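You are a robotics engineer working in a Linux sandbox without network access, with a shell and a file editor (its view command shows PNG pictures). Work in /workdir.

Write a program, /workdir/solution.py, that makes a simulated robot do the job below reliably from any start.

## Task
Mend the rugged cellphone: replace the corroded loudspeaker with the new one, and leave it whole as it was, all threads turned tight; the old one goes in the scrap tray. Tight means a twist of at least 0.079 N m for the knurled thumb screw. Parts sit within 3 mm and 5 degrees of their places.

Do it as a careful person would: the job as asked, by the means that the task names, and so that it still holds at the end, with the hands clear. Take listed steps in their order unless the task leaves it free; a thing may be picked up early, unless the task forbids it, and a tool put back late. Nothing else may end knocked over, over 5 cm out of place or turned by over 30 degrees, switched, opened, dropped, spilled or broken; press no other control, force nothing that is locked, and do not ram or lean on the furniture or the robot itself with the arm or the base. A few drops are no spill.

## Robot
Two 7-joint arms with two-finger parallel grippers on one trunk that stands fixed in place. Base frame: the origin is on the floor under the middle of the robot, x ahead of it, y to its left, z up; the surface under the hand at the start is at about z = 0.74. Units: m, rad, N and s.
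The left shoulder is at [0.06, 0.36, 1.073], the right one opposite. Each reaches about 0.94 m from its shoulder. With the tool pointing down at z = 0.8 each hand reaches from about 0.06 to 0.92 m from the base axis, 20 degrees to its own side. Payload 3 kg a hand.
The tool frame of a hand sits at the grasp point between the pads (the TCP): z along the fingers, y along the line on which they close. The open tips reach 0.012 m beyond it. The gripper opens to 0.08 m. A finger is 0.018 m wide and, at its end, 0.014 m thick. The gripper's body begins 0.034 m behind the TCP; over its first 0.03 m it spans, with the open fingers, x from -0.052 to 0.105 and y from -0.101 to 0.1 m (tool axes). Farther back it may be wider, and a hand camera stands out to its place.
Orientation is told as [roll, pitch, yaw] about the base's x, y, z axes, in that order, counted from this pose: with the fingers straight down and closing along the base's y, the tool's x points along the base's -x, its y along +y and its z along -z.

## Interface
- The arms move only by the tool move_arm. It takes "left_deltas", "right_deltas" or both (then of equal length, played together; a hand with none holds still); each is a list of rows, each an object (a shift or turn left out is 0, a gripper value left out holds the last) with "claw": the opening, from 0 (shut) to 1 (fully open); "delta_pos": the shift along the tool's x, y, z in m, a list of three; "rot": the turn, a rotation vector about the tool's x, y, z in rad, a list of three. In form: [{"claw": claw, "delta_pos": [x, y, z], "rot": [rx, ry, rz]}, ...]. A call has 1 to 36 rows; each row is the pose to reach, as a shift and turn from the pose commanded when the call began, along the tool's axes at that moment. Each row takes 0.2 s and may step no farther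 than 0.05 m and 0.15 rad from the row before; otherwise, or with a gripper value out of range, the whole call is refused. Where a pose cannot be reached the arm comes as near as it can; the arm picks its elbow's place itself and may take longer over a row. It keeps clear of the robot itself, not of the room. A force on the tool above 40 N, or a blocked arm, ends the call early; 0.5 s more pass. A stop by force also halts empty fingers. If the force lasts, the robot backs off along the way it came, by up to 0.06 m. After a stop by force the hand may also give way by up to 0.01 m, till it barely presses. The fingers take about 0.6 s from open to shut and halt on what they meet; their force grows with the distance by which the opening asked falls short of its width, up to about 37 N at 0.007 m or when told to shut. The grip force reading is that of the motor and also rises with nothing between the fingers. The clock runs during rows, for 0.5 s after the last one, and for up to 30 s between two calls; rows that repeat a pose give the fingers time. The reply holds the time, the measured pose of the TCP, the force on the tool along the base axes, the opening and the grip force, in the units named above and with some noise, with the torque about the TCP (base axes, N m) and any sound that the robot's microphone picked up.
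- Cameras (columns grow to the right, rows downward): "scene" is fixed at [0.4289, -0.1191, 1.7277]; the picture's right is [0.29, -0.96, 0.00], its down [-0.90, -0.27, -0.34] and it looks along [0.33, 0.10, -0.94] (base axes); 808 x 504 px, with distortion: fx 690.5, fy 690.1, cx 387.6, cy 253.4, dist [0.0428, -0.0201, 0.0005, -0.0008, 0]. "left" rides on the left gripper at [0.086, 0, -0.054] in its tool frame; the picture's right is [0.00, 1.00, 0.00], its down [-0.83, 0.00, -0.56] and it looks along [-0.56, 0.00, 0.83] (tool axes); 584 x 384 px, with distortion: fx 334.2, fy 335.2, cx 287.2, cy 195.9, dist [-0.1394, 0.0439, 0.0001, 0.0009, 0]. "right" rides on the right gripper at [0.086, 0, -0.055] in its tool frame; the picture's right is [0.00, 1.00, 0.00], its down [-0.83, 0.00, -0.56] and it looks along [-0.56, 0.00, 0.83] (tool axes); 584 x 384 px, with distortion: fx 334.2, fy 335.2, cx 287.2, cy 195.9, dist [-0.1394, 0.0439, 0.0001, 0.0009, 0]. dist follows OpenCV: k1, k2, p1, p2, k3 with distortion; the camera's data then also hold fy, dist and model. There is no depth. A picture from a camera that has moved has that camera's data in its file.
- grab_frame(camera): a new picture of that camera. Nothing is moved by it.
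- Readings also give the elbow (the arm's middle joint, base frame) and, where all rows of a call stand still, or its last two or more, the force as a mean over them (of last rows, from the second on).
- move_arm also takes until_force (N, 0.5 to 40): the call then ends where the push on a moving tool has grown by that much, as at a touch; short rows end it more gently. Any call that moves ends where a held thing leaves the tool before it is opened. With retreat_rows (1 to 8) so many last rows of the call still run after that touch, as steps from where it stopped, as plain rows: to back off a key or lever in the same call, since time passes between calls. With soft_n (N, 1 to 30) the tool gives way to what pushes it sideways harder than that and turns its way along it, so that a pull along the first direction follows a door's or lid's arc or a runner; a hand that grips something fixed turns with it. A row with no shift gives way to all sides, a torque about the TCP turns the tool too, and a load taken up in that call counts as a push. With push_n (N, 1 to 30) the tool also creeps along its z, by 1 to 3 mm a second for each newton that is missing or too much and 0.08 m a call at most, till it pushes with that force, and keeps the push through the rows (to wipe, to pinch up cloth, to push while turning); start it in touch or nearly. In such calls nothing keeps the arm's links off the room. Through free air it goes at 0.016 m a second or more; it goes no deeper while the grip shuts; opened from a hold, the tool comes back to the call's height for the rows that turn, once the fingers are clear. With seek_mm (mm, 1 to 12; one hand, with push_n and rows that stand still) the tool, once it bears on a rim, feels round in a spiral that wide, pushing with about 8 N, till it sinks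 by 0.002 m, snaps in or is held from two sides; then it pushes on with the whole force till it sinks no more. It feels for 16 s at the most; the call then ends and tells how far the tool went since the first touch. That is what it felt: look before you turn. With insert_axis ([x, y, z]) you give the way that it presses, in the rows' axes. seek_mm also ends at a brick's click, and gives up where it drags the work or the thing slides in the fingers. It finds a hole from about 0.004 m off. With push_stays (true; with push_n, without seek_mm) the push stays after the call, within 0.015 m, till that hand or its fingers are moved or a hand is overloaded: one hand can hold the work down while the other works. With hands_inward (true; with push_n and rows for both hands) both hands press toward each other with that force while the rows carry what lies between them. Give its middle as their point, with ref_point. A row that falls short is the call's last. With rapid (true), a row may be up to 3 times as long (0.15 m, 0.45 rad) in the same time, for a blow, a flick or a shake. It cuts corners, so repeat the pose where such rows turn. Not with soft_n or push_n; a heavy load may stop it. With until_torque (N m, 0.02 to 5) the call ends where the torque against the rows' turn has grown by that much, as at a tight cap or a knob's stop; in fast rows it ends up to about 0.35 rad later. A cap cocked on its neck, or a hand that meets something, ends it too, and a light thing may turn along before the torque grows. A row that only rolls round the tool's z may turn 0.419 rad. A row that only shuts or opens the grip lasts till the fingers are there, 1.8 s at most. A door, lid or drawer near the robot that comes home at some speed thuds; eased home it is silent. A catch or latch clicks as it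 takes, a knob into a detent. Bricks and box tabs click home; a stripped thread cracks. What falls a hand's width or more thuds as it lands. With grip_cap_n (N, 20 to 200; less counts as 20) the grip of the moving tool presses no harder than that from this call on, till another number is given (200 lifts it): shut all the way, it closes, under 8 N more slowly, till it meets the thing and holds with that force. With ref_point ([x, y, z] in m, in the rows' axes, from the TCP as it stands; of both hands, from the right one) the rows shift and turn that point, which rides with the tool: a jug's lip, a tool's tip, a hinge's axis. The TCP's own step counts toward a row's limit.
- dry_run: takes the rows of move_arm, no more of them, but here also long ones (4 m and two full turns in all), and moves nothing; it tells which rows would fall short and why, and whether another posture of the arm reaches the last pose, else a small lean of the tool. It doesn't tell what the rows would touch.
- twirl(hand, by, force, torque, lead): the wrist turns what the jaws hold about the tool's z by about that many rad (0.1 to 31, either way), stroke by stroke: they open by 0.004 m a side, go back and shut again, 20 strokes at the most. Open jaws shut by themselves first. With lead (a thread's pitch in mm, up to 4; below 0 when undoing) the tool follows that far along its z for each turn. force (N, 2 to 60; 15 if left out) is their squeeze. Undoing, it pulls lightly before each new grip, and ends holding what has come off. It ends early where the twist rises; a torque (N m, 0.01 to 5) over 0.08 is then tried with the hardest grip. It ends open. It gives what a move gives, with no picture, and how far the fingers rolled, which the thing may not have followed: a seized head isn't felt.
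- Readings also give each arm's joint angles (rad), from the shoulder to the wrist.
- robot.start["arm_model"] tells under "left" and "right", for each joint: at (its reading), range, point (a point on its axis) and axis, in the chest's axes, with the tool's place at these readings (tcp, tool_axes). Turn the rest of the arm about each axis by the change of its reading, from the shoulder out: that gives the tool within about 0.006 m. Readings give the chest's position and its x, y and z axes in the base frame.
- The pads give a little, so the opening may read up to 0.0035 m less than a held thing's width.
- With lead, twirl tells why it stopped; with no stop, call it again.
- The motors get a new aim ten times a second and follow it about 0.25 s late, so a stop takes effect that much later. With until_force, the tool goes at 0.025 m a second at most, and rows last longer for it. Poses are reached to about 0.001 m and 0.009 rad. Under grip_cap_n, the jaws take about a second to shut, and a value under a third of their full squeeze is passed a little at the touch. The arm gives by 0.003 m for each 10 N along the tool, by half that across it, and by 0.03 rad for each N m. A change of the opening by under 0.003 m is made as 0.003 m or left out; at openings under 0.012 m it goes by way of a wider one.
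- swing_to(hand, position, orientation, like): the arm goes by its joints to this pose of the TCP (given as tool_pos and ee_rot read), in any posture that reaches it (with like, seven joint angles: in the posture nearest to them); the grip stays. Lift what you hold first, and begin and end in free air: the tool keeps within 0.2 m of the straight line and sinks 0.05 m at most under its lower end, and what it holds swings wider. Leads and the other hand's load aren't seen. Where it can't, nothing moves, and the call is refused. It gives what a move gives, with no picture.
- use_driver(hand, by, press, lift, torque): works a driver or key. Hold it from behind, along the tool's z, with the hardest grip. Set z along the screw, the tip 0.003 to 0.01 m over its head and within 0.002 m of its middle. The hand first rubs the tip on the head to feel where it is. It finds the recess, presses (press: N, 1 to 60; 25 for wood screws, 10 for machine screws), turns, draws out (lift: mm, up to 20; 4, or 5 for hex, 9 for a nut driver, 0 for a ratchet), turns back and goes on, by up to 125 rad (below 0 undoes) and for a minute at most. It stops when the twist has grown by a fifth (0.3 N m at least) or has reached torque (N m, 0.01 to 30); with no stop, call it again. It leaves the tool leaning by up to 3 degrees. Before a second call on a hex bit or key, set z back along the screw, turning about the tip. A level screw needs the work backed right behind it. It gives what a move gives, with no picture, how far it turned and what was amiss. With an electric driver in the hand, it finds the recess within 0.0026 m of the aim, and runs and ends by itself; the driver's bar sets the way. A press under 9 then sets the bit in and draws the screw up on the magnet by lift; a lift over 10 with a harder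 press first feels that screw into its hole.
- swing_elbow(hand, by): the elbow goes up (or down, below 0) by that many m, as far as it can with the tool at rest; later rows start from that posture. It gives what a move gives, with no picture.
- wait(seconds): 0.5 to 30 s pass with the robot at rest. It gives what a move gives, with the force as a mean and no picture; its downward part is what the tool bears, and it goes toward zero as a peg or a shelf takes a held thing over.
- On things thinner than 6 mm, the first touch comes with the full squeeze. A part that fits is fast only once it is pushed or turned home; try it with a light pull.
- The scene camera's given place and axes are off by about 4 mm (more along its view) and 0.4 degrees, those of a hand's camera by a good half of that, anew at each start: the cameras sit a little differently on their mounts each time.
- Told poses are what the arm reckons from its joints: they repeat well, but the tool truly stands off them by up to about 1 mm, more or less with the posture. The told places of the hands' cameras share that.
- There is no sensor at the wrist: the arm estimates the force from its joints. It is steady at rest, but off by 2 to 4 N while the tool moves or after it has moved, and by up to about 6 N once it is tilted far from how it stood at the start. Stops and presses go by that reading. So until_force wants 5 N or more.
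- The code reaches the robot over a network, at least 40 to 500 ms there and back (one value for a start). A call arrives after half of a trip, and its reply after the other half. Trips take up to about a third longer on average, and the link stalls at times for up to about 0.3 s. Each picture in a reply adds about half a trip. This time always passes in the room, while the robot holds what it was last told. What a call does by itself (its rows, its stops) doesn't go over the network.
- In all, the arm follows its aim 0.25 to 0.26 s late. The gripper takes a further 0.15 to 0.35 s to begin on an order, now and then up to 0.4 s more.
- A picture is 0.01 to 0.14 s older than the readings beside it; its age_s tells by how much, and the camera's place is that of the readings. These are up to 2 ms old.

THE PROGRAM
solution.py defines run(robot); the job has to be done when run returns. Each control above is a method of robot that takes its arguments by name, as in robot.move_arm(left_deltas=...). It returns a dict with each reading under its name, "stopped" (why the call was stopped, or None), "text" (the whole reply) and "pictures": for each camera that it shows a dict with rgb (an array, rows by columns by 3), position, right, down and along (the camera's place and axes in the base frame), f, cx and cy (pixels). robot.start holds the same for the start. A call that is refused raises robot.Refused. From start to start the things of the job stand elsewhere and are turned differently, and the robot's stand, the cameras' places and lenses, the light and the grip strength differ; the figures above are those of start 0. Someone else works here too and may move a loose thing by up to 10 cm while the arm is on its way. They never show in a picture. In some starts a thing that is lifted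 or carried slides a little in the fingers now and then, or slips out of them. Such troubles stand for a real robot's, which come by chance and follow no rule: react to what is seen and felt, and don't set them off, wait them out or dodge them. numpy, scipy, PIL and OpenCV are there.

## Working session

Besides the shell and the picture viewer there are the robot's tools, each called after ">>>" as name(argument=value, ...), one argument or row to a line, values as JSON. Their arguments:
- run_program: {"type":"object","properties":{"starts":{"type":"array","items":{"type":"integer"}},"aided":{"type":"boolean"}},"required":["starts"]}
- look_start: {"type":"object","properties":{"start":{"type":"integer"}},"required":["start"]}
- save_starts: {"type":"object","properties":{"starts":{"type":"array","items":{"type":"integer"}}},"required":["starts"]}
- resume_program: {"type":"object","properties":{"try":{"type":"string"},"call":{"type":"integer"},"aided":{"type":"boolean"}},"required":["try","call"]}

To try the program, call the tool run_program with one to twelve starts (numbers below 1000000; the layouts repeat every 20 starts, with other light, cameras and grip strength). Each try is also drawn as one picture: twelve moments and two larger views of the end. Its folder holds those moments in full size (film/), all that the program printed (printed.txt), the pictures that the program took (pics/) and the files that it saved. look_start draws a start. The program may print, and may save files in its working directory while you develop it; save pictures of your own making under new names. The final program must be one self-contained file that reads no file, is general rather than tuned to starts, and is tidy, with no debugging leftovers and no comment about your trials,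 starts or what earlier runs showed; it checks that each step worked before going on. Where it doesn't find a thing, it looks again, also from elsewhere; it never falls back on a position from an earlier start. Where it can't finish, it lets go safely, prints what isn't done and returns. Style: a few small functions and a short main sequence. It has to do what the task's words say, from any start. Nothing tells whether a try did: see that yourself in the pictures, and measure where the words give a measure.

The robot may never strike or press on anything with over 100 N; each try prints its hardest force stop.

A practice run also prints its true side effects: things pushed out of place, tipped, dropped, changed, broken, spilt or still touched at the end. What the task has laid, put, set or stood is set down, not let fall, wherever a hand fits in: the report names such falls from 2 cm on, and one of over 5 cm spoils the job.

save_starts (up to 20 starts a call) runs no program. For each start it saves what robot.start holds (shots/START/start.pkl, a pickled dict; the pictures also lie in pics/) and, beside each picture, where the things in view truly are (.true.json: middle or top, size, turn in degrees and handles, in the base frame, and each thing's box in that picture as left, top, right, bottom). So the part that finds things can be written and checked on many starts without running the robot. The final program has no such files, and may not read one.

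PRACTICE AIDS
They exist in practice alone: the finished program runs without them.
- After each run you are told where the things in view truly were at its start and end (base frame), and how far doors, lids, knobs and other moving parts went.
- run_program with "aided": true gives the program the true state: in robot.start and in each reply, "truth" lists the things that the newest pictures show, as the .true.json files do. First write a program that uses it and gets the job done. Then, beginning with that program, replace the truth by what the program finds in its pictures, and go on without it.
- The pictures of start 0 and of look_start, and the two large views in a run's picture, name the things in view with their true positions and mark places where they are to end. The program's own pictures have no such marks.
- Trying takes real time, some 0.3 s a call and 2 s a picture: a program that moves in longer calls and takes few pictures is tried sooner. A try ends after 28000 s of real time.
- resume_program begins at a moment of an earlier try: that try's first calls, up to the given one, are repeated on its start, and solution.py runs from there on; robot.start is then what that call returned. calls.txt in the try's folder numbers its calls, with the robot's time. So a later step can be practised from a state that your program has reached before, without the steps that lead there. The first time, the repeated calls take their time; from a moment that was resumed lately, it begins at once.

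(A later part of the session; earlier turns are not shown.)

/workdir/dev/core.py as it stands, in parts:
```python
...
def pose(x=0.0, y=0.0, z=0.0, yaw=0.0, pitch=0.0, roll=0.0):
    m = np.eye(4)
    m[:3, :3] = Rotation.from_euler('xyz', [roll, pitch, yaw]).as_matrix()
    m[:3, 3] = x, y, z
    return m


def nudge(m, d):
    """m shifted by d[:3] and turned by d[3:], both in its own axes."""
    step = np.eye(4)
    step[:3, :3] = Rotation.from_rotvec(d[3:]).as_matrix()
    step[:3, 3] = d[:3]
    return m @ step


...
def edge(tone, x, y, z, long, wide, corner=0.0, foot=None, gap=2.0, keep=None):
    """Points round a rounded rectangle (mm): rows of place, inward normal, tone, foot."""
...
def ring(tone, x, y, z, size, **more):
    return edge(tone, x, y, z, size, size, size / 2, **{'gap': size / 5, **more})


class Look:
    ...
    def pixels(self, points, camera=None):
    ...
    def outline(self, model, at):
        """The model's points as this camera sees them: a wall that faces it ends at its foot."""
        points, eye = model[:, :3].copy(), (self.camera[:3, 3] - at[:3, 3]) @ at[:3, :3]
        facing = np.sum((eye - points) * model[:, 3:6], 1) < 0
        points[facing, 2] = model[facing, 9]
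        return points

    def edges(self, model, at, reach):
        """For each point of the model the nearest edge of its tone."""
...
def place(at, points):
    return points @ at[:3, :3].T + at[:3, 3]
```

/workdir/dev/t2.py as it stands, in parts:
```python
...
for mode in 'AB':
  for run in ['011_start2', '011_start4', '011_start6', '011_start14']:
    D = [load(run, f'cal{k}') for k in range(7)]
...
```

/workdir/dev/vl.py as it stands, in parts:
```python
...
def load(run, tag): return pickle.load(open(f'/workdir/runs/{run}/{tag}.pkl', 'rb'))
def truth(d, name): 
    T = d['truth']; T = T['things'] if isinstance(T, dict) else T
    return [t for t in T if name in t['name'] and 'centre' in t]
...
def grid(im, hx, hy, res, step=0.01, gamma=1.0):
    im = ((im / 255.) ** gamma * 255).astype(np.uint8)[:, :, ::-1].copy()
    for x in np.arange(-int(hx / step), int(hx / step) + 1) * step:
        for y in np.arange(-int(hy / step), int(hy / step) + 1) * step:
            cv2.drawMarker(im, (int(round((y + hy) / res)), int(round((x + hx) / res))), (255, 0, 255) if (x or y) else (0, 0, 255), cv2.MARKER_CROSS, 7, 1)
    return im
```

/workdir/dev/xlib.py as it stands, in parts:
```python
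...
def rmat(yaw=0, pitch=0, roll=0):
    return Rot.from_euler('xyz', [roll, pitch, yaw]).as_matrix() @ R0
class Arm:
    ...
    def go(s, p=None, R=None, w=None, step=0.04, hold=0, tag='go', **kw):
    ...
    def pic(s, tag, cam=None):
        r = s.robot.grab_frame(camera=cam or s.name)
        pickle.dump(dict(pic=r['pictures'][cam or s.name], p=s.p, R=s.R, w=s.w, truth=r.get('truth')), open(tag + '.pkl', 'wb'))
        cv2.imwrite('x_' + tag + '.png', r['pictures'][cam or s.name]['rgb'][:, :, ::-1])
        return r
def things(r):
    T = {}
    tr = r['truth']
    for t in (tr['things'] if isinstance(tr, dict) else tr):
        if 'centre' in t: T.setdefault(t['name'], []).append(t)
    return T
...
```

```bash
cd /workdir/dev; python3 - <<'E'
import pickle, numpy as np
from scipy.spatial.transform import Rotation as Rot
np.set_printoptions(suppress=True, linewidth=200)
for run in ('013_start2','013_start4'):
    out=pickle.load(open(f'../runs/{run}/out.pkl','rb'))
    for name in ('left','right'):
        O=[o for o in out if o[0]==name]
        A=np.vstack([np.hstack([o[2],np.eye(3)]) for o in O]); b=np.concatenate([o[3]['position']-o[1] for o in O])
        x=np.linalg.lstsq(np.vstack([A,[0,0,0,0,0,1e-2]]),np.r_[b,0],rcond=None)[0]
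        print(run,name,np.round(x*1000,2))
        r=(b-A@x).reshape(-1,3)*1000
        for o,e in zip(O,r):
            Rc=np.array([o[3][k] for k in ('right','down','along')]).T
            print('   ',o[1],np.round(np.degrees(np.arctan2(-o[2][1,0],-o[2][0,0]))),np.round(e,2),np.round(Rot.from_matrix(o[2].T@Rc).as_euler('zyx')*1000,1))
E
```

```text
013_start2 left [ 85.61  -0.07 -52.69  -0.     1.16   0.72]
    [0.6126 0.3327 0.8684] -0.0 [0.11 0.32 0.02] [1570.4 -599.8   -1.9]
    [0.7085 0.1096 0.8857] -90.0 [-0.24 -0.12 -0.06] [1570.9 -596.8   -2.6]
    [0.6823 0.1429 0.8932] -90.0 [-0.05  0.14  0.22] [1570.5 -596.4   -2. ]
    [0.5059 0.2634 0.8919] 0.0 [ 0.02 -0.31 -0.24] [1570.4 -599.7   -2.3]
    [0.5721 0.2754 0.8781] 90.0 [-0.22  0.06  0.09] [1571.4 -598.3    3.4]
    [0.6002 0.0471 0.8839] 90.0 [ 0.05 -0.24  0.29] [1569.3 -599.     2.7]
    [0.5446 0.0917 0.9053] 0.0 [ 0.11 -0.   -0.01] [1569.6 -600.    -2.6]
    [0.5613 0.1695 0.9186] -90.0 [-0.08  0.13 -0.11] [1569.1 -596.5   -2.6]
    [0.7114 0.2548 0.8928] -172.0 [-0.05 -0.05  0.12] [1571.  -595.1    2.3]
    [0.5617 0.0556 0.9193] -90.0 [ 0.19  0.13 -0.21] [1570.3 -596.6   -2.6]
    [0.6135 0.041  0.8973] 0.0 [-0.05  0.1  -0.14] [1569.7 -598.9   -1.1]
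    [0.6708 0.2148 0.9139] -0.0 [ 0.22 -0.14  0.06] [1569.4 -600.    -2.1]
013_start2 right [ 85.63   0.02 -56.71  -0.07   0.21  -2.61]
    [ 0.5083 -0.1847  0.8874] -0.0 [ 0.1  -0.02  0.2 ] [1571.  -600.1   -1.4]
    [ 0.5144 -0.2246  0.9115] 90.0 [ 0.1  -0.07 -0.43] [1571.3 -599.     2. ]
    [ 0.6293 -0.0905  0.9104] 90.0 [ 0.23 -0.11 -0.04] [1569.3 -599.     1.2]
    [ 0.6123 -0.1791  0.9056] 0.0 [-0.2  -0.08 -0.2 ] [1570.3 -600.2   -2.4]
    [ 0.5324 -0.2864  0.8999] -90.0 [-0.12 -0.02 -0.26] [1570.4 -596.7   -0.9]
    [ 0.6733 -0.0677  0.9068] -90.0 [ 0.2  -0.23 -0.2 ] [1570.4 -596.6   -1.9]
    [ 0.5425 -0.0286  0.9108] -0.0 [0.01 0.21 0.17] [1570.4 -598.6   -1. ]
    [ 0.6904 -0.3064  0.8892] 90.0 [-0.07  0.03  0.08] [1570.1 -598.4    2.3]
    [ 0.5614 -0.0019  0.8995] 172.0 [-0.05  0.07  0.16] [1570.3 -595.5    1.7]
    [ 0.6577 -0.2929  0.8758] 90.0 [-0.03  0.1   0.23] [1570.8 -598.     0.9]
    [ 0.5477 -0.2235  0.9085] 0.0 [-0.01  0.11  0.13] [1570.6 -600.3   -2.1]
    [ 0.7125 -0.053   0.8895] -0.0 [-0.17  0.01  0.15] [1571.5 -599.5   -1.7]
013_start4 left [ 85.77  -0.04 -49.71   0.82  -0.48   3.83]
    [0.6126 0.3324 0.8688] 0.0 [-0.16  0.07 -0.13] [1571.  -598.1   -0.1]
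    [0.7076 0.1083 0.8852] -90.0 [0.07 0.07 0.32] [1569.9 -597.4   -1.3]
    [0.6819 0.1433 0.8933] -90.0 [-0.    0.11  0.02] [1570.3 -597.9   -0.2]
    [0.5059 0.2635 0.8919] 0.0 [-0.01 -0.05  0.02] [1570.1 -597.2   -1.2]
    [0.5725 0.2762 0.8783] 90.0 [-0.11  0.05 -0.16] [1568.6 -596.3   -0.6]
    [0.6002 0.0467 0.8842] 90.0 [-0.08 -0.15 -0.23] [1570.9 -597.8    0.3]
    [0.5449 0.0922 0.9046] -0.0 [-0.05  0.02 -0.01] [1569.7 -597.5   -0.7]
    [0.5613 0.1694 0.919 ] -90.0 [-0.   -0.09  0.17] [1568.4 -596.8   -1.8]
    [0.7117 0.2541 0.893 ] -172.0 [-0.11 -0.1   0.19] [1569.8 -596.2   -0.1]
    [0.5604 0.0564 0.918 ] -90.0 [-0.14  0.31  0.02] [1570.3 -597.7   -0.1]
    [0.6132 0.0401 0.8981] -0.0 [ 0.65 -0.13 -0.21] [1570.2 -597.    -1.3]
    [0.6705 0.2154 0.9139] 0.0 [-0.05 -0.11 -0.01] [1570.3 -597.7   -1.3]
013_start4 right [ 85.68  -0.07 -53.85   0.2    0.01   0.33]
    [ 0.5085 -0.1854  0.8877] 0.0 [ 0.18  0.22 -0.11] [1571.1 -597.3    0. ]
    [ 0.5144 -0.2242  0.9108] 90.0 [-0.04 -0.13 -0.01] [1570.2 -597.7   -0.2]
    [ 0.6304 -0.0912  0.9101] 90.0 [-0.21 -0.04  0.01] [1569.2 -596.9   -1.2]
    [ 0.6122 -0.1785  0.9058] 0.0 [-0.23  0.12 -0.36] [1570.1 -598.    -0.4]
    [ 0.5321 -0.2872  0.9009] -90.0 [ 0.02  0.02 -0.06] [1569.5 -596.3   -0.9]
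    [ 0.6717 -0.0664  0.9071] -90.0 [-0.15  0.    0.09] [1570.1 -596.5   -0.5]
    [ 0.5424 -0.029   0.912 ] 0.0 [ 0.17  0.02 -0.19] [1569.3 -597.9   -1.2]
    [ 0.6899 -0.3068  0.8888] 90.0 [0.04 0.07 0.19] [1570.6 -596.6    0.4]
    [ 0.5605 -0.0023  0.8968] 172.0 [0.15 0.01 0.19] [1570.7 -597.1   -0.2]
    [ 0.6586 -0.2924  0.8768] 90.0 [0.02 0.08 0.16] [1568.9 -596.1    0.3]
    [ 0.5477 -0.2231  0.9081] -0.0 [ 0.03 -0.19 -0.  ] [1568.4 -598.8   -1.2]
    [ 0.7121 -0.0527  0.8885] -0.0 [ 0.03 -0.19  0.1 ] [1568.6 -599.1   -1.5]
```

```bash
cd /workdir/dev; cat > t3.py <<'E'
from core import *
from vl import load, truth
np.set_printoptions(suppress=True, linewidth=200)
RED = np.array([1., 0, 0])
def shell(m):
    wx, wl, ww, wc, dx, dd, sx, sp, sw, sl, L, W, cr = m
    return [edge(-RED, wx, 0, 0, wl, ww, wc), ring(-RED, dx, 0, 0, dd)] + [edge(-RED, sx + sp * k, 0, 0, sw, sl, gap=3.1) for k in range(-2, 3)]
m0 = np.array([-6., 34, 40, 4, -35, 10.8, 29, 4.05, 1.6, 22, 128, 58, 8])
def campose(p):
    m = np.eye(4); m[:3, :3] = Rotation.from_matrix(np.array([p['right'], p['down'], p['along']]).T).as_matrix(); m[:3, 3] = p['position']; return m
MOUNT = np.eye(4); MOUNT[:3, 3] = 0.0857, 0, -0.054; MOUNT[:3, :3] = Rotation.from_euler('zyx', [np.pi / 2, -0.598, 0]).as_matrix()
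if __name__ == '__main__':
  for run in ['011_start2', '011_start4', '011_start6', '011_start14']:
    D = [load(run, f'cal{k}') for k in range(7)]
    c = truth(D[0], 'shell')[0]['centre']
    L = [Look(d['pic'], campose(d['pic']) @ np.linalg.inv(MOUNT), MOUNT) for d in D]
    at0 = pose(c[0], c[1], 0.781, -np.pi / 2)
    x = np.zeros(12); m = m0.copy(); n0 = len(np.vstack(shell(m)))
    for it, reach in enumerate([14, 10, 6, 3, 2, 2, 2, 2]):
        M = np.vstack(shell(m)); keep = np.arange(len(M)) < (len(M) if it > 3 else 75)
        for l in L: l.camera = l.tool @ nudge(MOUNT, x[6:])
        E = [l.edges(M[keep], nudge(at0, x[:6]), reach) for l in L]
        J = []
        for k in range(10):
            mm = m.copy(); mm[k] += 1e-5; J.append((np.vstack(shell(mm))[:, :3] - M[:, :3]) / 1e-5)
        J = np.stack(J, -1)[keep]
        def res(y, split=False):
            x = y[:12]
            r = [np.sum((l.pixels(place(nudge(at0, x[:6]), e[0] + J[e[4]] @ y[12:] * 1000), l.tool @ nudge(MOUNT, x[6:])) - e[1]) * e[2], 1) for l, e in zip(L, E)]
            return r if split else np.concatenate(r + [x / [1, 1, 3e-3, 3e-3, 3e-3, 1, 0.01, 0.01, 0.01, 0.01, 0.01, 0.01], y[12:] / (np.r_[1e-6, [1] * 9] if it > 3 else 1e-6)])
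        y = least_squares(res, np.r_[x, np.zeros(10)], loss='cauchy', f_scale=max(0.5, reach / 4), x_scale=1e-3).x
        x = y[:12]; m[:10] += y[12:] * 1000
    print(run, 'shell', np.round(x[:6] * 1000, 2), 'mount', np.round(x[6:] * 1000, 2), 'rms', [round(float(np.sqrt(np.mean(r ** 2))), 2) for r in res(y, True)])
    print('   ', np.round(m, 2))
    # outline
    at = nudge(at0, x[:6]); O = edge(RED, 0, 0, 0, 128, 58, 8)
    for l in L: l.camera = l.tool @ nudge(MOUNT, x[6:])
    o = []
    for l in L:
        eye = (l.camera[:3, 3] - at[:3, 3]) @ at[:3, :3]
        M = O[np.sum((eye - O[:, :3]) * O[:, 3:6], 1) > 0]
        e = l.edges(M, at, 5); M = M[e[4]]
        a = l.pixels(place(at, e[0])); b = l.pixels(place(at, e[0] + M[:, 3:6] * 1e-3))
        o += [(tuple(np.round(r[3:5], 1)), v) for r, v in zip(M, np.sum((e[1] - a) * e[2], 1) / np.sum((b - a) * e[2], 1))]
    print('    inward offsets', {k: round(float(np.median([v for q, v in o if q == k])), 2) for k in [(1, 0), (-1, 0), (0, 1), (0, -1)]}, np.median([v for q, v in o if 0.5 < abs(q[0]) < 0.9]))
E
python3 t3.py
```

```text
011_start2 shell [-1.66 -0.15 -1.67  3.89  0.54  7.73] mount [-1.69 -0.19  4.94 -4.92  3.49 -3.38] rms [0.22, 0.16, 0.42, 0.65, 0.16, 0.15, 0.28]
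    [ -6.    34.01  40.01   4.2  -35.01  10.78  28.92   4.     1.78  21.96 128.    58.     8.  ]
    inward offsets {(1, 0): 0.6, (-1, 0): 0.46, (0, 1): 0.44, (0, -1): 0.54} 0.9081833884953545
011_start4 shell [ 0.44  0.71  0.98 -1.01 -4.65  1.73] mount [ 0.83  2.76 -1.02 -3.58 -0.72 -2.19] rms [0.37, 0.83, 0.14, 0.2, 0.16, 0.14, 0.21]
    [ -6.    33.85  39.88   4.09 -35.06  10.64  28.91   4.     1.61  21.88 128.    58.     8.  ]
    inward offsets {(1, 0): 0.26, (-1, 0): 0.57, (0, 1): 0.4, (0, -1): 0.44} 0.7190308083354232
011_start6 shell [ 1.03 -0.23  0.14 -1.43  0.57 -3.19] mount [ 1.06  2.91 -5.08 -2.76 -7.38  0.05] rms [0.2, 0.18, 0.24, 0.27, 0.19, 0.17, 0.32]
    [ -6.    33.81  39.79   4.   -35.1   10.54  29.     4.01   1.58  21.87 128.    58.     8.  ]
    inward offsets {(1, 0): 0.14, (-1, 0): 0.16, (0, 1): 0.26, (0, -1): 0.28} 0.6914433290180323
011_start14 shell [-1.13  0.05 -1.04  1.47  1.93  2.7 ] mount [ 3.57 -2.87 -1.14 -3.83  0.94 -5.11] rms [0.16, 0.2, 0.15, 0.17, 0.2, 0.19, 0.12]
    [ -6.    34.03  40.05   4.18 -35.09  10.76  29.02   4.01   1.75  22.02 128.    58.     8.  ]
    inward offsets {(1, 0): 0.39, (-1, 0): 0.32, (0, 1): 0.34, (0, -1): 0.46} 0.947078999837271
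```

```bash
cd /workdir/dev; cat > s4.py <<'E'
from core import *
from vl import load, truth, grid
from t3 import campose, MOUNT
np.set_printoptions(suppress=True, linewidth=200)
AT = pose(0.608, 0.11, 0.781, -np.pi / 2)
G = AT @ np.linalg.inv(nudge(AT, np.array([0.44, 0.71, 0.98, -1.01, -4.65, 1.73]) * 1e-3))
M4 = nudge(MOUNT, np.array([0.83, 2.76, -1.02, -3.58, -0.72, -2.19]) * 1e-3)
def look4(run, tag):
    d = load(run + '_start4', tag); l = Look(d['pic'], G @ campose(d['pic']) @ np.linalg.inv(MOUNT), M4); l.d = d
    return l
def ortho(l, at, hx, hy, res=0.000125, gamma=1.0):
    """part x to the right, part y upward"""
    X, Y = np.meshgrid(np.arange(-hx, hx + 1e-9, res), np.arange(hy, -hy - 1e-9, -res))
    uv = l.pixels(place(at, np.stack([X, Y, 0 * X], -1))).astype(np.float32)
    im = cv2.remap(l.picture['rgb'], uv[..., 0], uv[..., 1], cv2.INTER_CUBIC)
    return grid(im, hy, hx, res, gamma=gamma)
def sheet(ims, cols, name='a.png'):
    h = max(i.shape[0] for i in ims); w = max(i.shape[1] for i in ims)
    ims = [cv2.copyMakeBorder(i, 0, h - i.shape[0] + 2, 0, w - i.shape[1] + 2, 0) for i in ims]
    while len(ims) % cols: ims.append(np.zeros_like(ims[0]))
    cv2.imwrite(name, np.vstack([np.hstack(ims[i:i + cols]) for i in range(0, len(ims), cols)]))
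E
cat > t4.py <<'E'
from s4 import *
def P(z, x=0): return pose(0.608, 0.11 - x, z, -np.pi / 2)
sheet([ortho(look4('004', t), P(0.779), 0.062, 0.028, 0.000143) for t in ('b0', 'b1', 'b4')] + [ortho(look4('005', t), P(0.7705), 0.062, 0.028, 0.000143) for t in ('b0', 'b1', 'b2')] + [ortho(look4('005', t), P(0.775), 0.062, 0.028, 0.000143) for t in ('b0', 'b1')], 2)
E
python3 t4.py
```

```text
(no output)
```

View /workdir/dev/a.png

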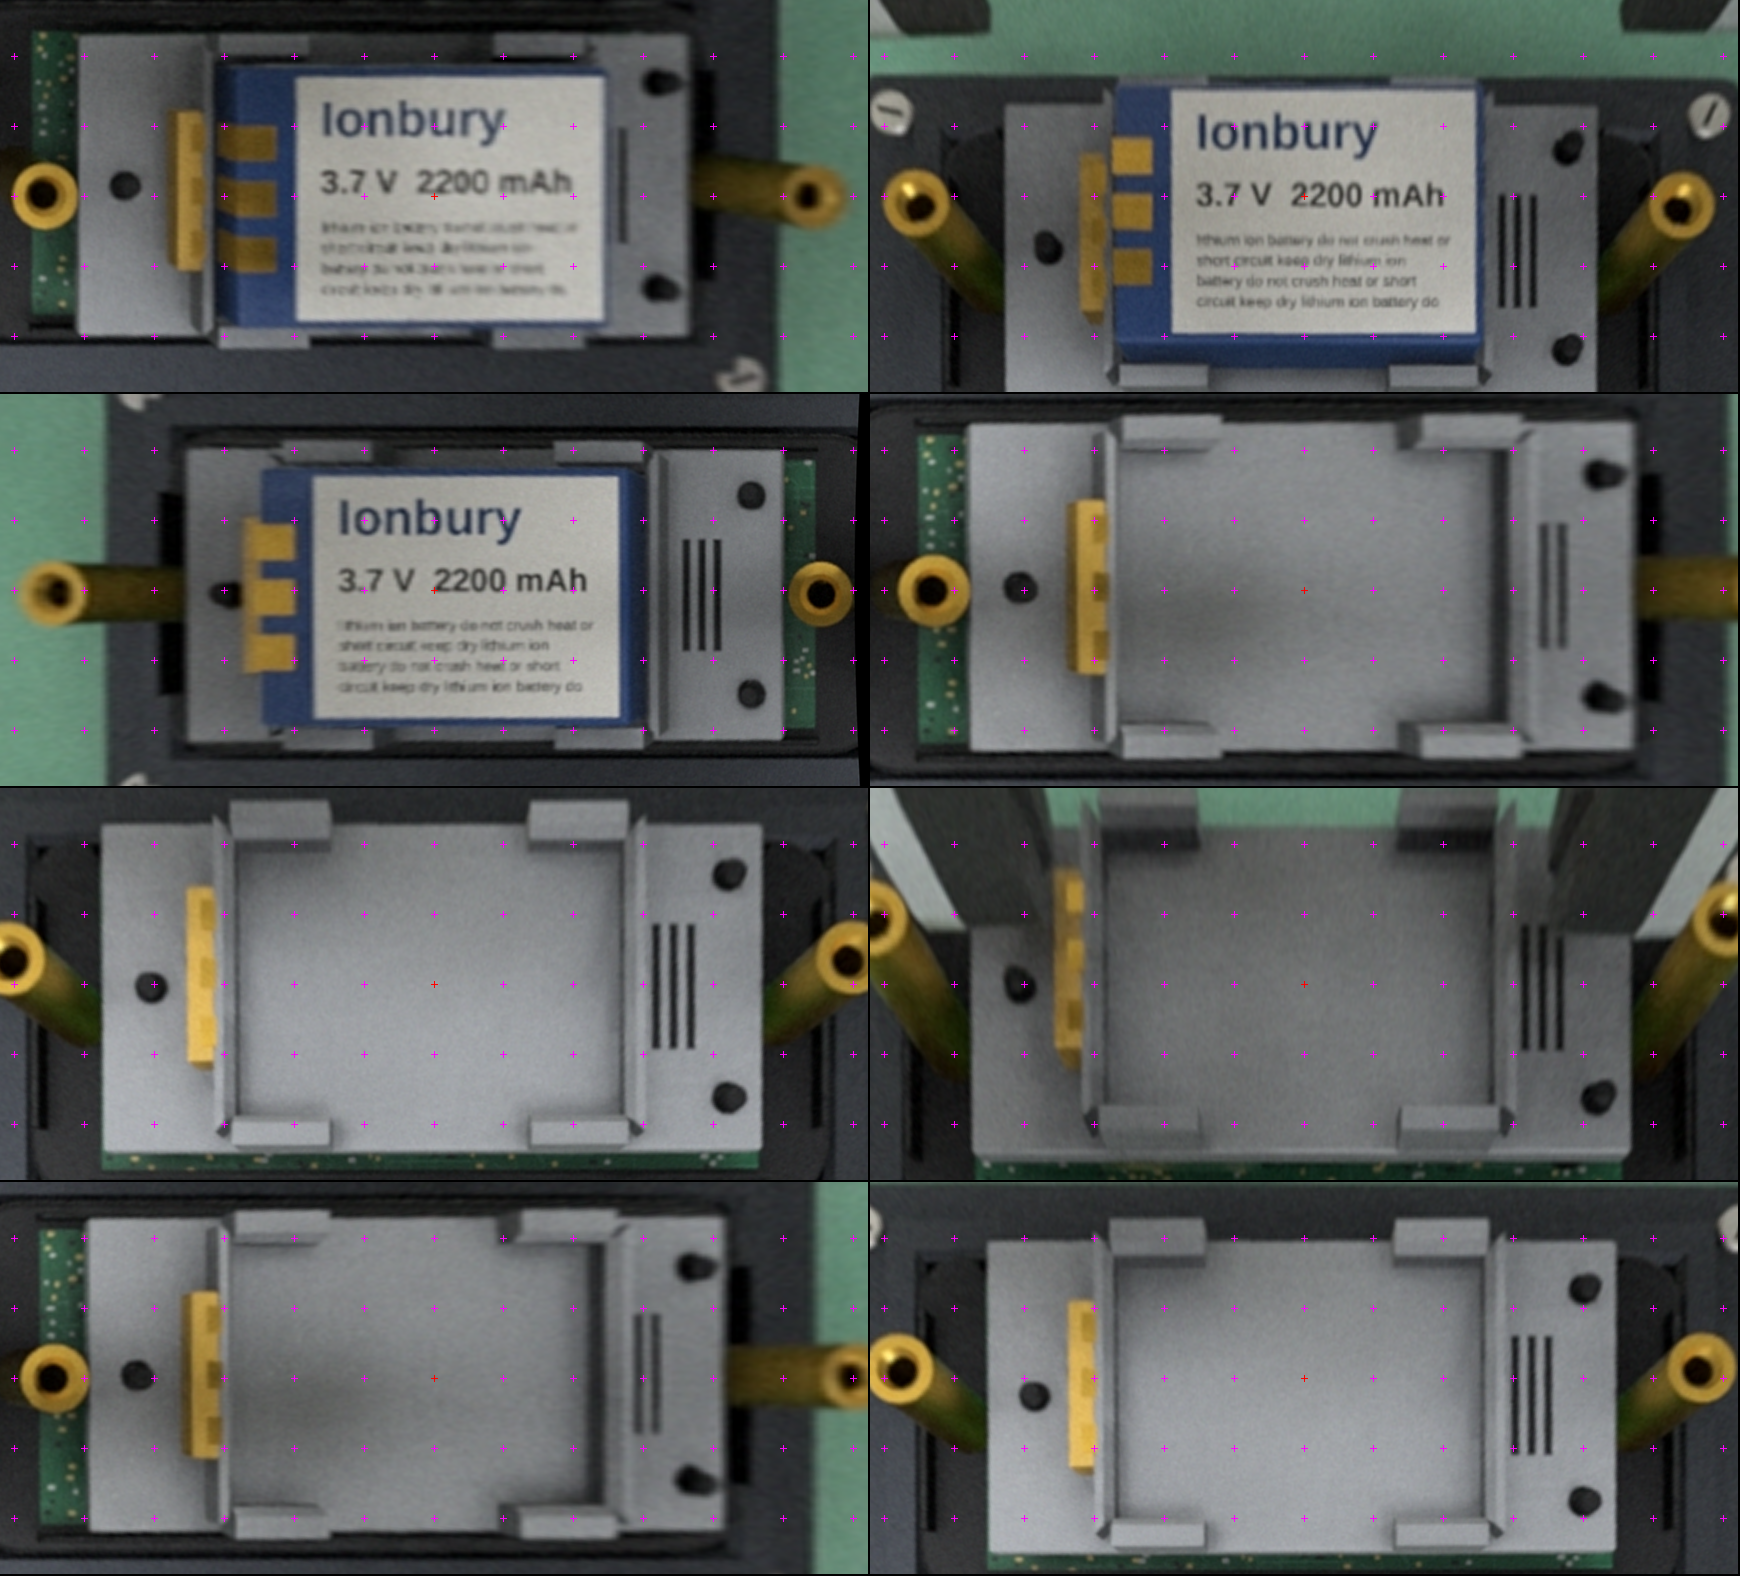

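```bash
cd /workdir/dev; cat >> s4.py <<'E'
def modelfit(f, m0, groups, sig=None, free=(1, 1, 1, 1e-4, 1e-4, 1), reaches=(8, 5, 3, 2, 2), draw=None, pic_scale=2):
    """groups: list of (at, [looks]); fits one pose for each group and the shared parameters"""
    m = np.array(m0, float); ats = [g[0] for g in groups]; n = len(m); sig = np.ones(n) * 3 if sig is None else np.array(sig, float)
    for it, reach in enumerate(reaches):
        M = f(m); J = []
        for k in range(n):
            mm = m.copy(); mm[k] += 1e-6; J.append((f(mm) - M)[:, [0, 1, 2, 9]] / 1e-6)
        J = np.stack(J, -1); E = []
        for gi, (g, at) in enumerate(zip(groups, ats)):
            for l in g[1]:
                e = l.edges(M, at, reach); low = e[0][:, 2] != M[e[4], 2]
                Jl = J[e[4]].copy(); Jl[low, 2] = Jl[low, 3]
                E.append((gi, l, e, Jl[:, :3]))
        def res(y, split=False):
            r = [np.sum((l.pixels(place(nudge(ats[gi], y[n + 6 * gi:n + 6 * gi + 6]), e[0] + Jl @ y[:n] * 1000)) - e[1]) * e[2], 1) for gi, l, e, Jl in E]
            return r if split else np.concatenate(r + [y[n:] / np.tile(free, len(ats)), (y[:n] * 1000 + m - m0) / (sig if it > 0 else 1e-3)])
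        y = least_squares(res, np.zeros(n + 6 * len(ats)), loss='cauchy', f_scale=max(0.4, reach / 5), x_scale=1e-3).x
        R = res(y, True)
        m += y[:n] * 1000; ats = [nudge(a, y[n + 6 * k:n + 6 * k + 6]) for k, a in enumerate(ats)]
    print('params', np.round(m, 2))
    for a in ats: print('  at', np.round(a[:3, 3] * 1000, 2), np.round(np.degrees(Rotation.from_matrix(a[:3, :3]).as_euler('xyz')), 2))
    print('  inliers', [f'{(abs(r) < 0.6).sum()}/{e[2][3]}' for r, e in zip(R, E)])
    if draw: sheet([overlay(l, f(m), ats[gi], pic_scale) for gi, l, e, _ in E], 3, draw)
    return m, ats
def overlay(l, M, at, s=2, pad=20):
    uv = l.pixels(place(at, l.outline(M, at))); e = l.edges(M, at, 2)
    ok = np.zeros(len(M), bool); ok[e[4]] = np.abs(np.sum((uv[e[4]] - e[1]) * e[2], 1)) < 0.8
    im = cv2.resize(l.picture['rgb'][:, :, ::-1], None, fx=s, fy=s, interpolation=cv2.INTER_CUBIC)
    for p, o in zip(uv, ok): cv2.circle(im, tuple(np.int32(np.round(((p + 0.5) * s - 0.5) * 16))), 20, (255, 255, 0) if o else (255, 0, 255), -1, cv2.LINE_AA, 4)
    lo = np.maximum(uv.min(0) - pad, 0) * s; hi = np.maximum(uv.max(0) + pad, 1) * s
    return im[int(lo[1]):int(hi[1]), int(lo[0]):int(hi[0])]
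RED, GOLD, PALE, GREEN = np.array([1., 0, 0]), np.array([1., 0, -1]), np.array([1., -1.5, 0.5]), np.array([0., 1, 0])
def P(z, x=0): return pose(0.608, 0.11 - x, z, -np.pi / 2)
E
cat > t5.py <<'E'
from s4 import *
def posts(m): return np.vstack([ring(s * RED, x * m[0], 0, 0, d) for x in (-1, 1) for s, d in ((1, m[1]), (-1, m[2]))])
print('posts'); modelfit(posts, [55, 9, 4.5], [(P(0.778), [look4('004', t) for t in ('b0', 'b1', 'b2', 'b4')] + [look4('005', t) for t in ('b0', 'b1', 'c0', 'c2')])])
def batt(m):
    lx, ll, lw, cx, cl, cw, cp, W = m
    return np.vstack([edge(RED, lx, 0, 0, ll, lw)] + [edge(GOLD, cx, cp * k, 0, cl, cw) for k in (-1, 0, 1)])
print('battery'); modelfit(batt, [4.2, 44, 35.2, -24, 6, 5, 8, 38], [(P(0.778), [look4('004', t) for t in ('b0', 'b1', 'b2', 'b3', 'b4')] + [look4('005', 'a0')]), (pose(0.528, 0.11, 0.747, -np.pi / 2), [])][:1], sig=[1e-3] + [3] * 7, draw='a.png')
def frame(m):
    L, W, th, hx, hd, px, py, sx, sp, sw, sl, gx, gl, gw, gz = m
    return np.vstack([edge(RED, 0, 0, 0, L, W, foot=-th, keep=lambda u, v: abs(u) > 33 or abs(u) < 12), ring(-RED, hx, 0, 0, hd)] + [edge(-RED, sx + sp * k, 0, 0, sw, sl, gap=3.1) for k in (-1, 0, 1)] + [edge(GOLD, gx, 0, gz, gl, gw, foot=0, keep=lambda u, v: u < -31.5)])
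print('frame'); modelfit(frame, [94, 46, 2, -41, 4.4, 42, 16, 34.2, 2.5, 1.1, 18, -32, 5, 24, 4.5], [(P(0.770), [look4('004', t) for t in ('b1', 'b4')] + [look4('005', t) for t in ('b0', 'b1', 'b2', 'b3')])], draw='b.png')
E
python3 t5.py
```

```text
posts
params [55.24  9.36  3.69]
  at [607.73 110.33 778.06] [  0.     0.   -90.03]
  inliers ['39/64', '21/64', '28/64', '22/62', '17/64', '26/64', '20/64', '31/64']
batteryTraceback (most recent call last):
  File "/workdir/dev/t5.py", line 7, in <module>
    print('battery'); modelfit(batt, [4.2, 44, 35.2, -24, 6, 5, 8, 38], [(P(0.778), [look4('004', t) for t in ('b0', 'b1', 'b2', 'b3', 'b4')] + [look4('005', 'a0')]), (pose(0.528, 0.11, 0.747, -np.pi / 2), [])][:1], sig=[1e-3] + [3] * 7, draw='a.png')
                      ~~~~~~~~^^^^^^^^^^^^^^^^^^^^^^^^^^^^^^^^^^^^^^^^^^^^^^^^^^^^^^^^^^^^^^^^^^^^^^^^^^^^^^^^^^^^^^^^^^^^^^^^^^^^^^^^^^^^^^^^^^^^^^^^^^^^^^^^^^^^^^^^^^^^^^^^^^^^^^^^^^^^^^^^^^^^^^^^^^^^^^^^^^^^^^^^^^^^^^^^^^^^^^^^^^^^^^^^^^^^^^^^^^^^^
  File "/workdir/dev/s4.py", line 28, in modelfit
    mm = m.copy(); mm[k] += 1e-6; J.append((f(mm) - M)[:, [0, 1, 2, 9]] / 1e-6)
                                            ~~~~~~^~~
ValueError: operands could not be broadcast together with shapes (116,10) (110,10) 
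```

View /workdir/dev/b.png

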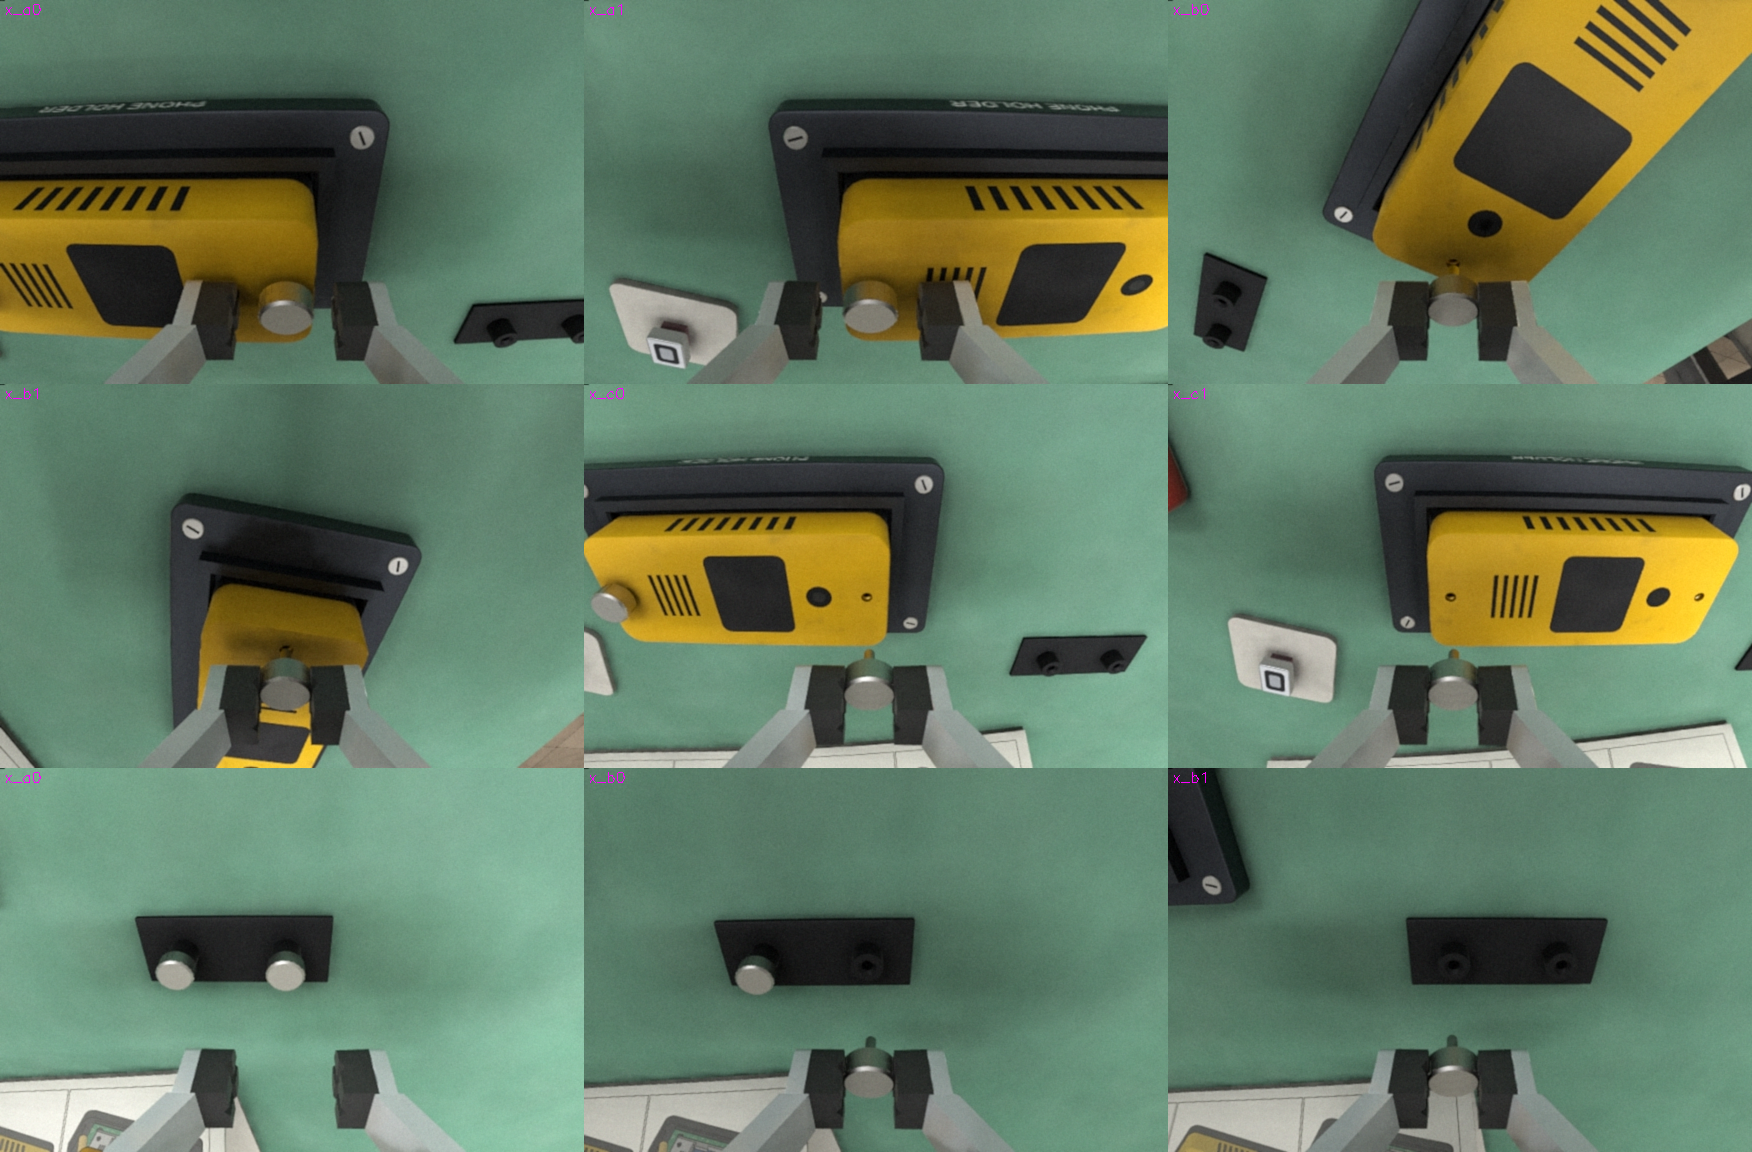

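```bash
cd /workdir/dev; sed -i 's/    m = np.array(m0, float); ats/    m0 = np.array(m0, float) + 0.0013; m = m0.copy(); ats/' s4.py; python3 t5.py && python3 - <<'E'
import cv2, numpy as np
a=cv2.imread('a.png'); b=cv2.imread('b.png'); w=1700
cv2.imwrite('a.png', np.vstack([cv2.resize(i,(w,int(i.shape[0]*w/i.shape[1])),interpolation=cv2.INTER_AREA) for i in (a,b)]))
E
```

```text
posts
params [55.23  9.37  3.68]
  at [607.73 110.32 778.05] [  0.     0.   -90.03]
  inliers ['39/64', '21/64', '29/64', '22/62', '19/64', '27/64', '19/64', '31/64']
battery
params [  4.2   44.36  35.35 -23.74   5.79   5.12   8.03  38.  ]
  at [607.18 111.13 777.67] [  0.     0.   -89.88]
  inliers ['85/116', '50/116', '112/116', '106/116', '37/116', '24/116']
frame
params [ 96.14  47.65   1.22 -40.89   4.67  42.    16.    35.19   2.52   1.13  18.   -30.14   4.71  24.     8.3 ]
  at [608.45 110.36 768.83] [  0.     0.01 -89.87]
  inliers ['93/164', '89/164', '60/164', '150/164', '110/164', '43/164']
```

View /workdir/dev/a.png

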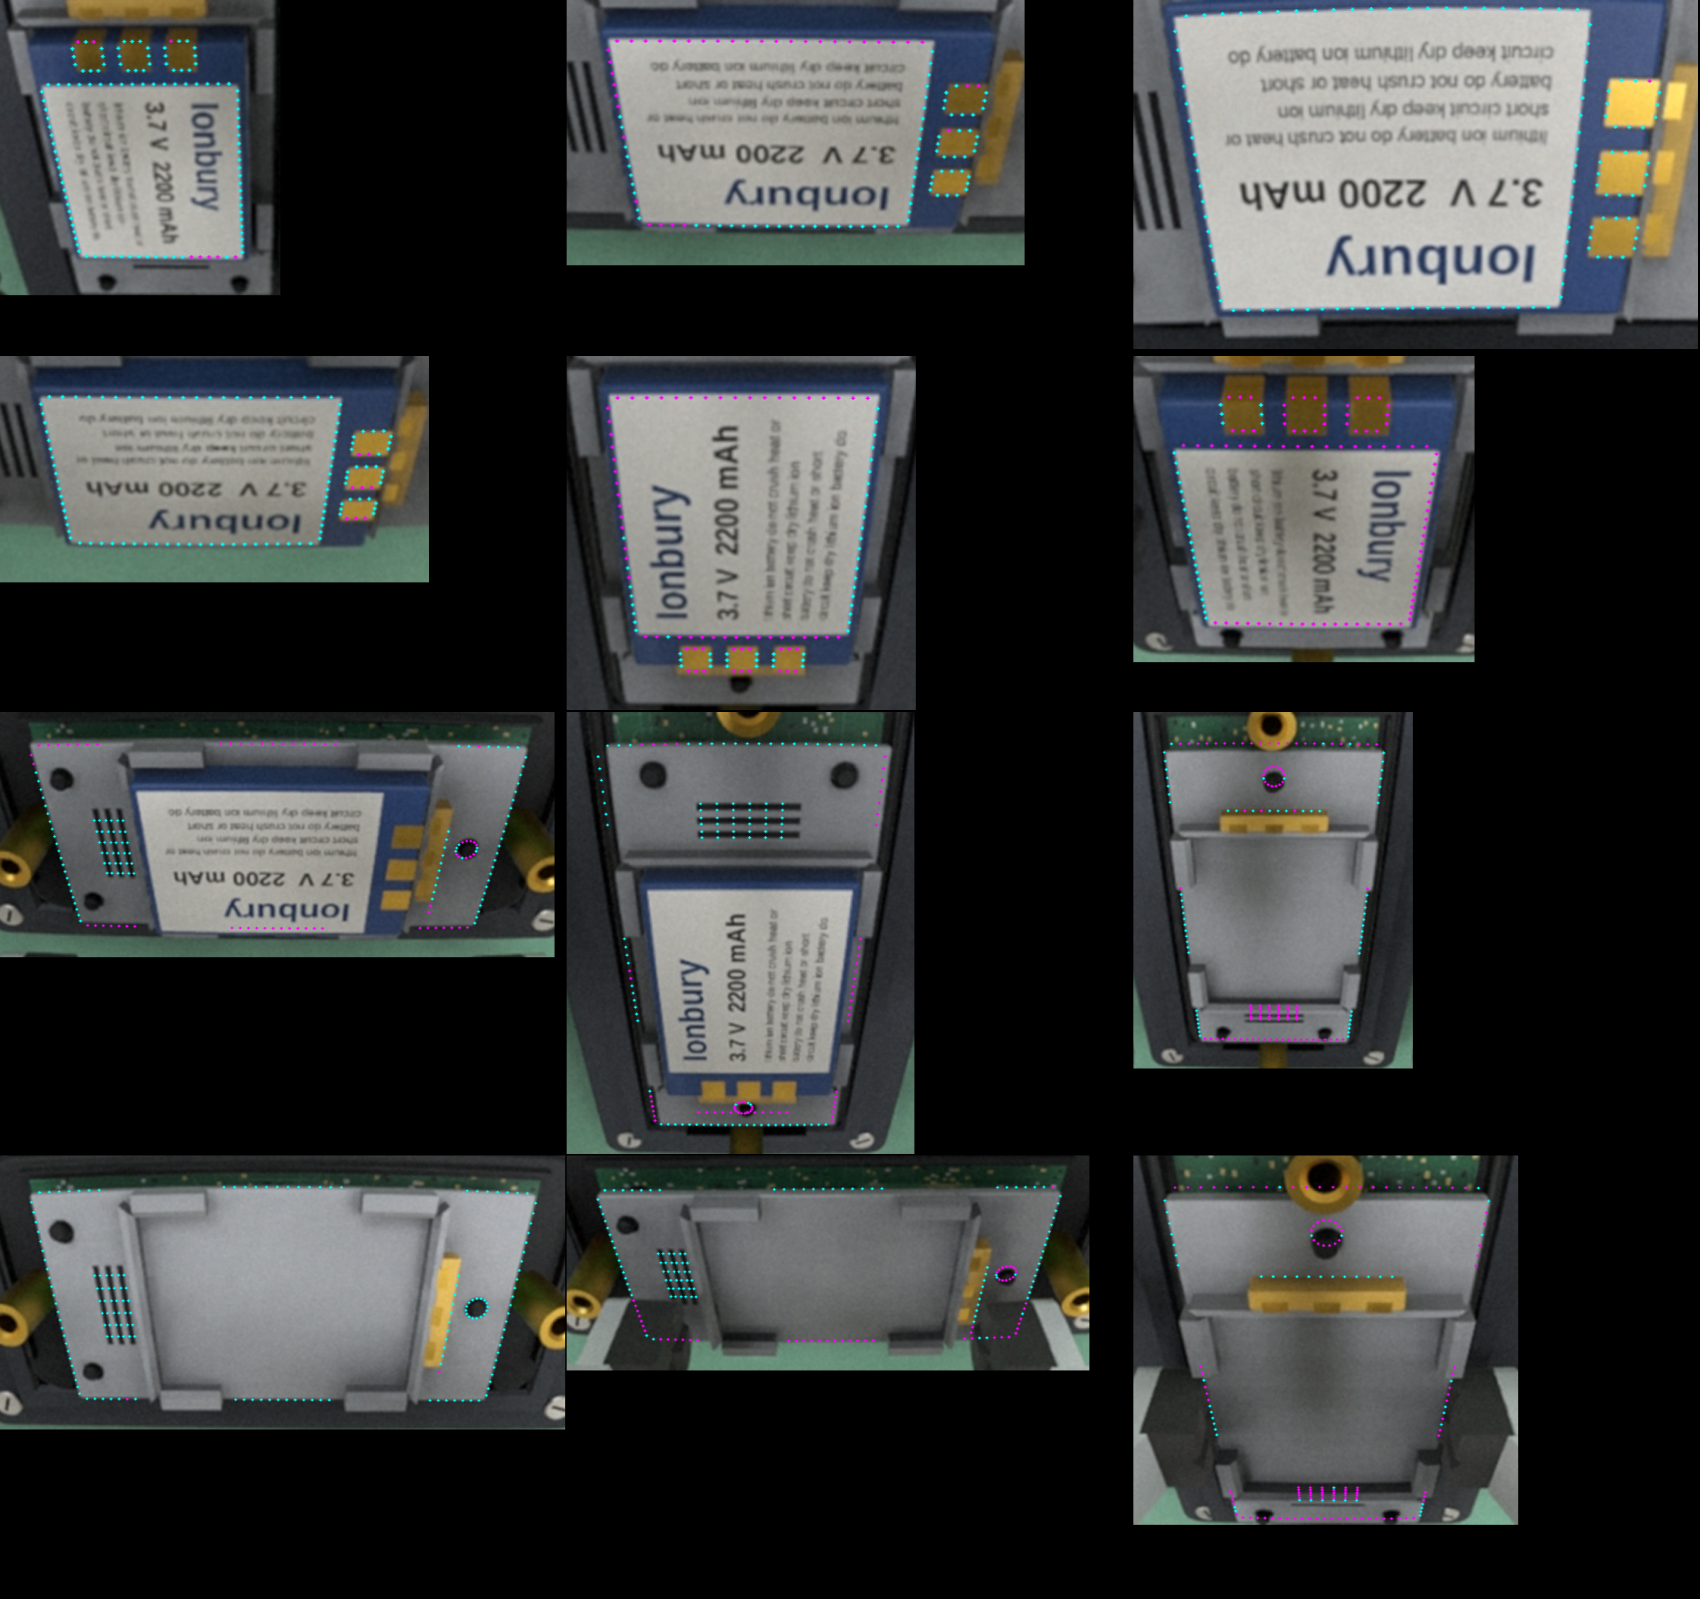

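```bash
cd /workdir; cat > dev/e12.py <<'E'
def run(robot):
    c = np.array(things(robot.start)['rugged cellphone'][0]['centre'])
    h = np.pi / 2
    views = [(0, 0, 0, 0, 0.88), (0, 0, 0.02, 0, 0.82), (-h, 0, 0, 0, 0.83), (-h, 0, 0, -0.04, 0.81), (-h, 0, 0.04, 0, 0.87), (-2 * h, 0, 0, 0, 0.83), (-2 * h, 0, -0.03, 0.03, 0.81), (-h, 0, 0, 0, 0.83),
             (0, 0.4, 0, 0, 0.84), (0, 0, 0.06, 0, 0.83), (h, 0, 0, 0, 0.83), (h, 0, 0, 0.04, 0.81), (0, 0, 0.02, 0, 0.82)]
    for name, sgn in (('left', 1), ('right', -1)):
        L = Arm(robot, name)
        for k, (yaw, pitch, dx, dy, z) in enumerate(views):
            if sgn < 0 and yaw < -3: yaw = -2.4
            L.go([c[0] + dx, c[1] + dy, z], rmat(yaw, pitch), hold=3); L.pic(f'{name[0]}{k}')
        L.go([c[0], c[1], 0.95], rmat(0))
        L.go([0.45, sgn * 0.4, 1.0], rmat(0))
E
cat dev/xlib.py dev/e12.py > solution.py
```

```text
(no output)
```

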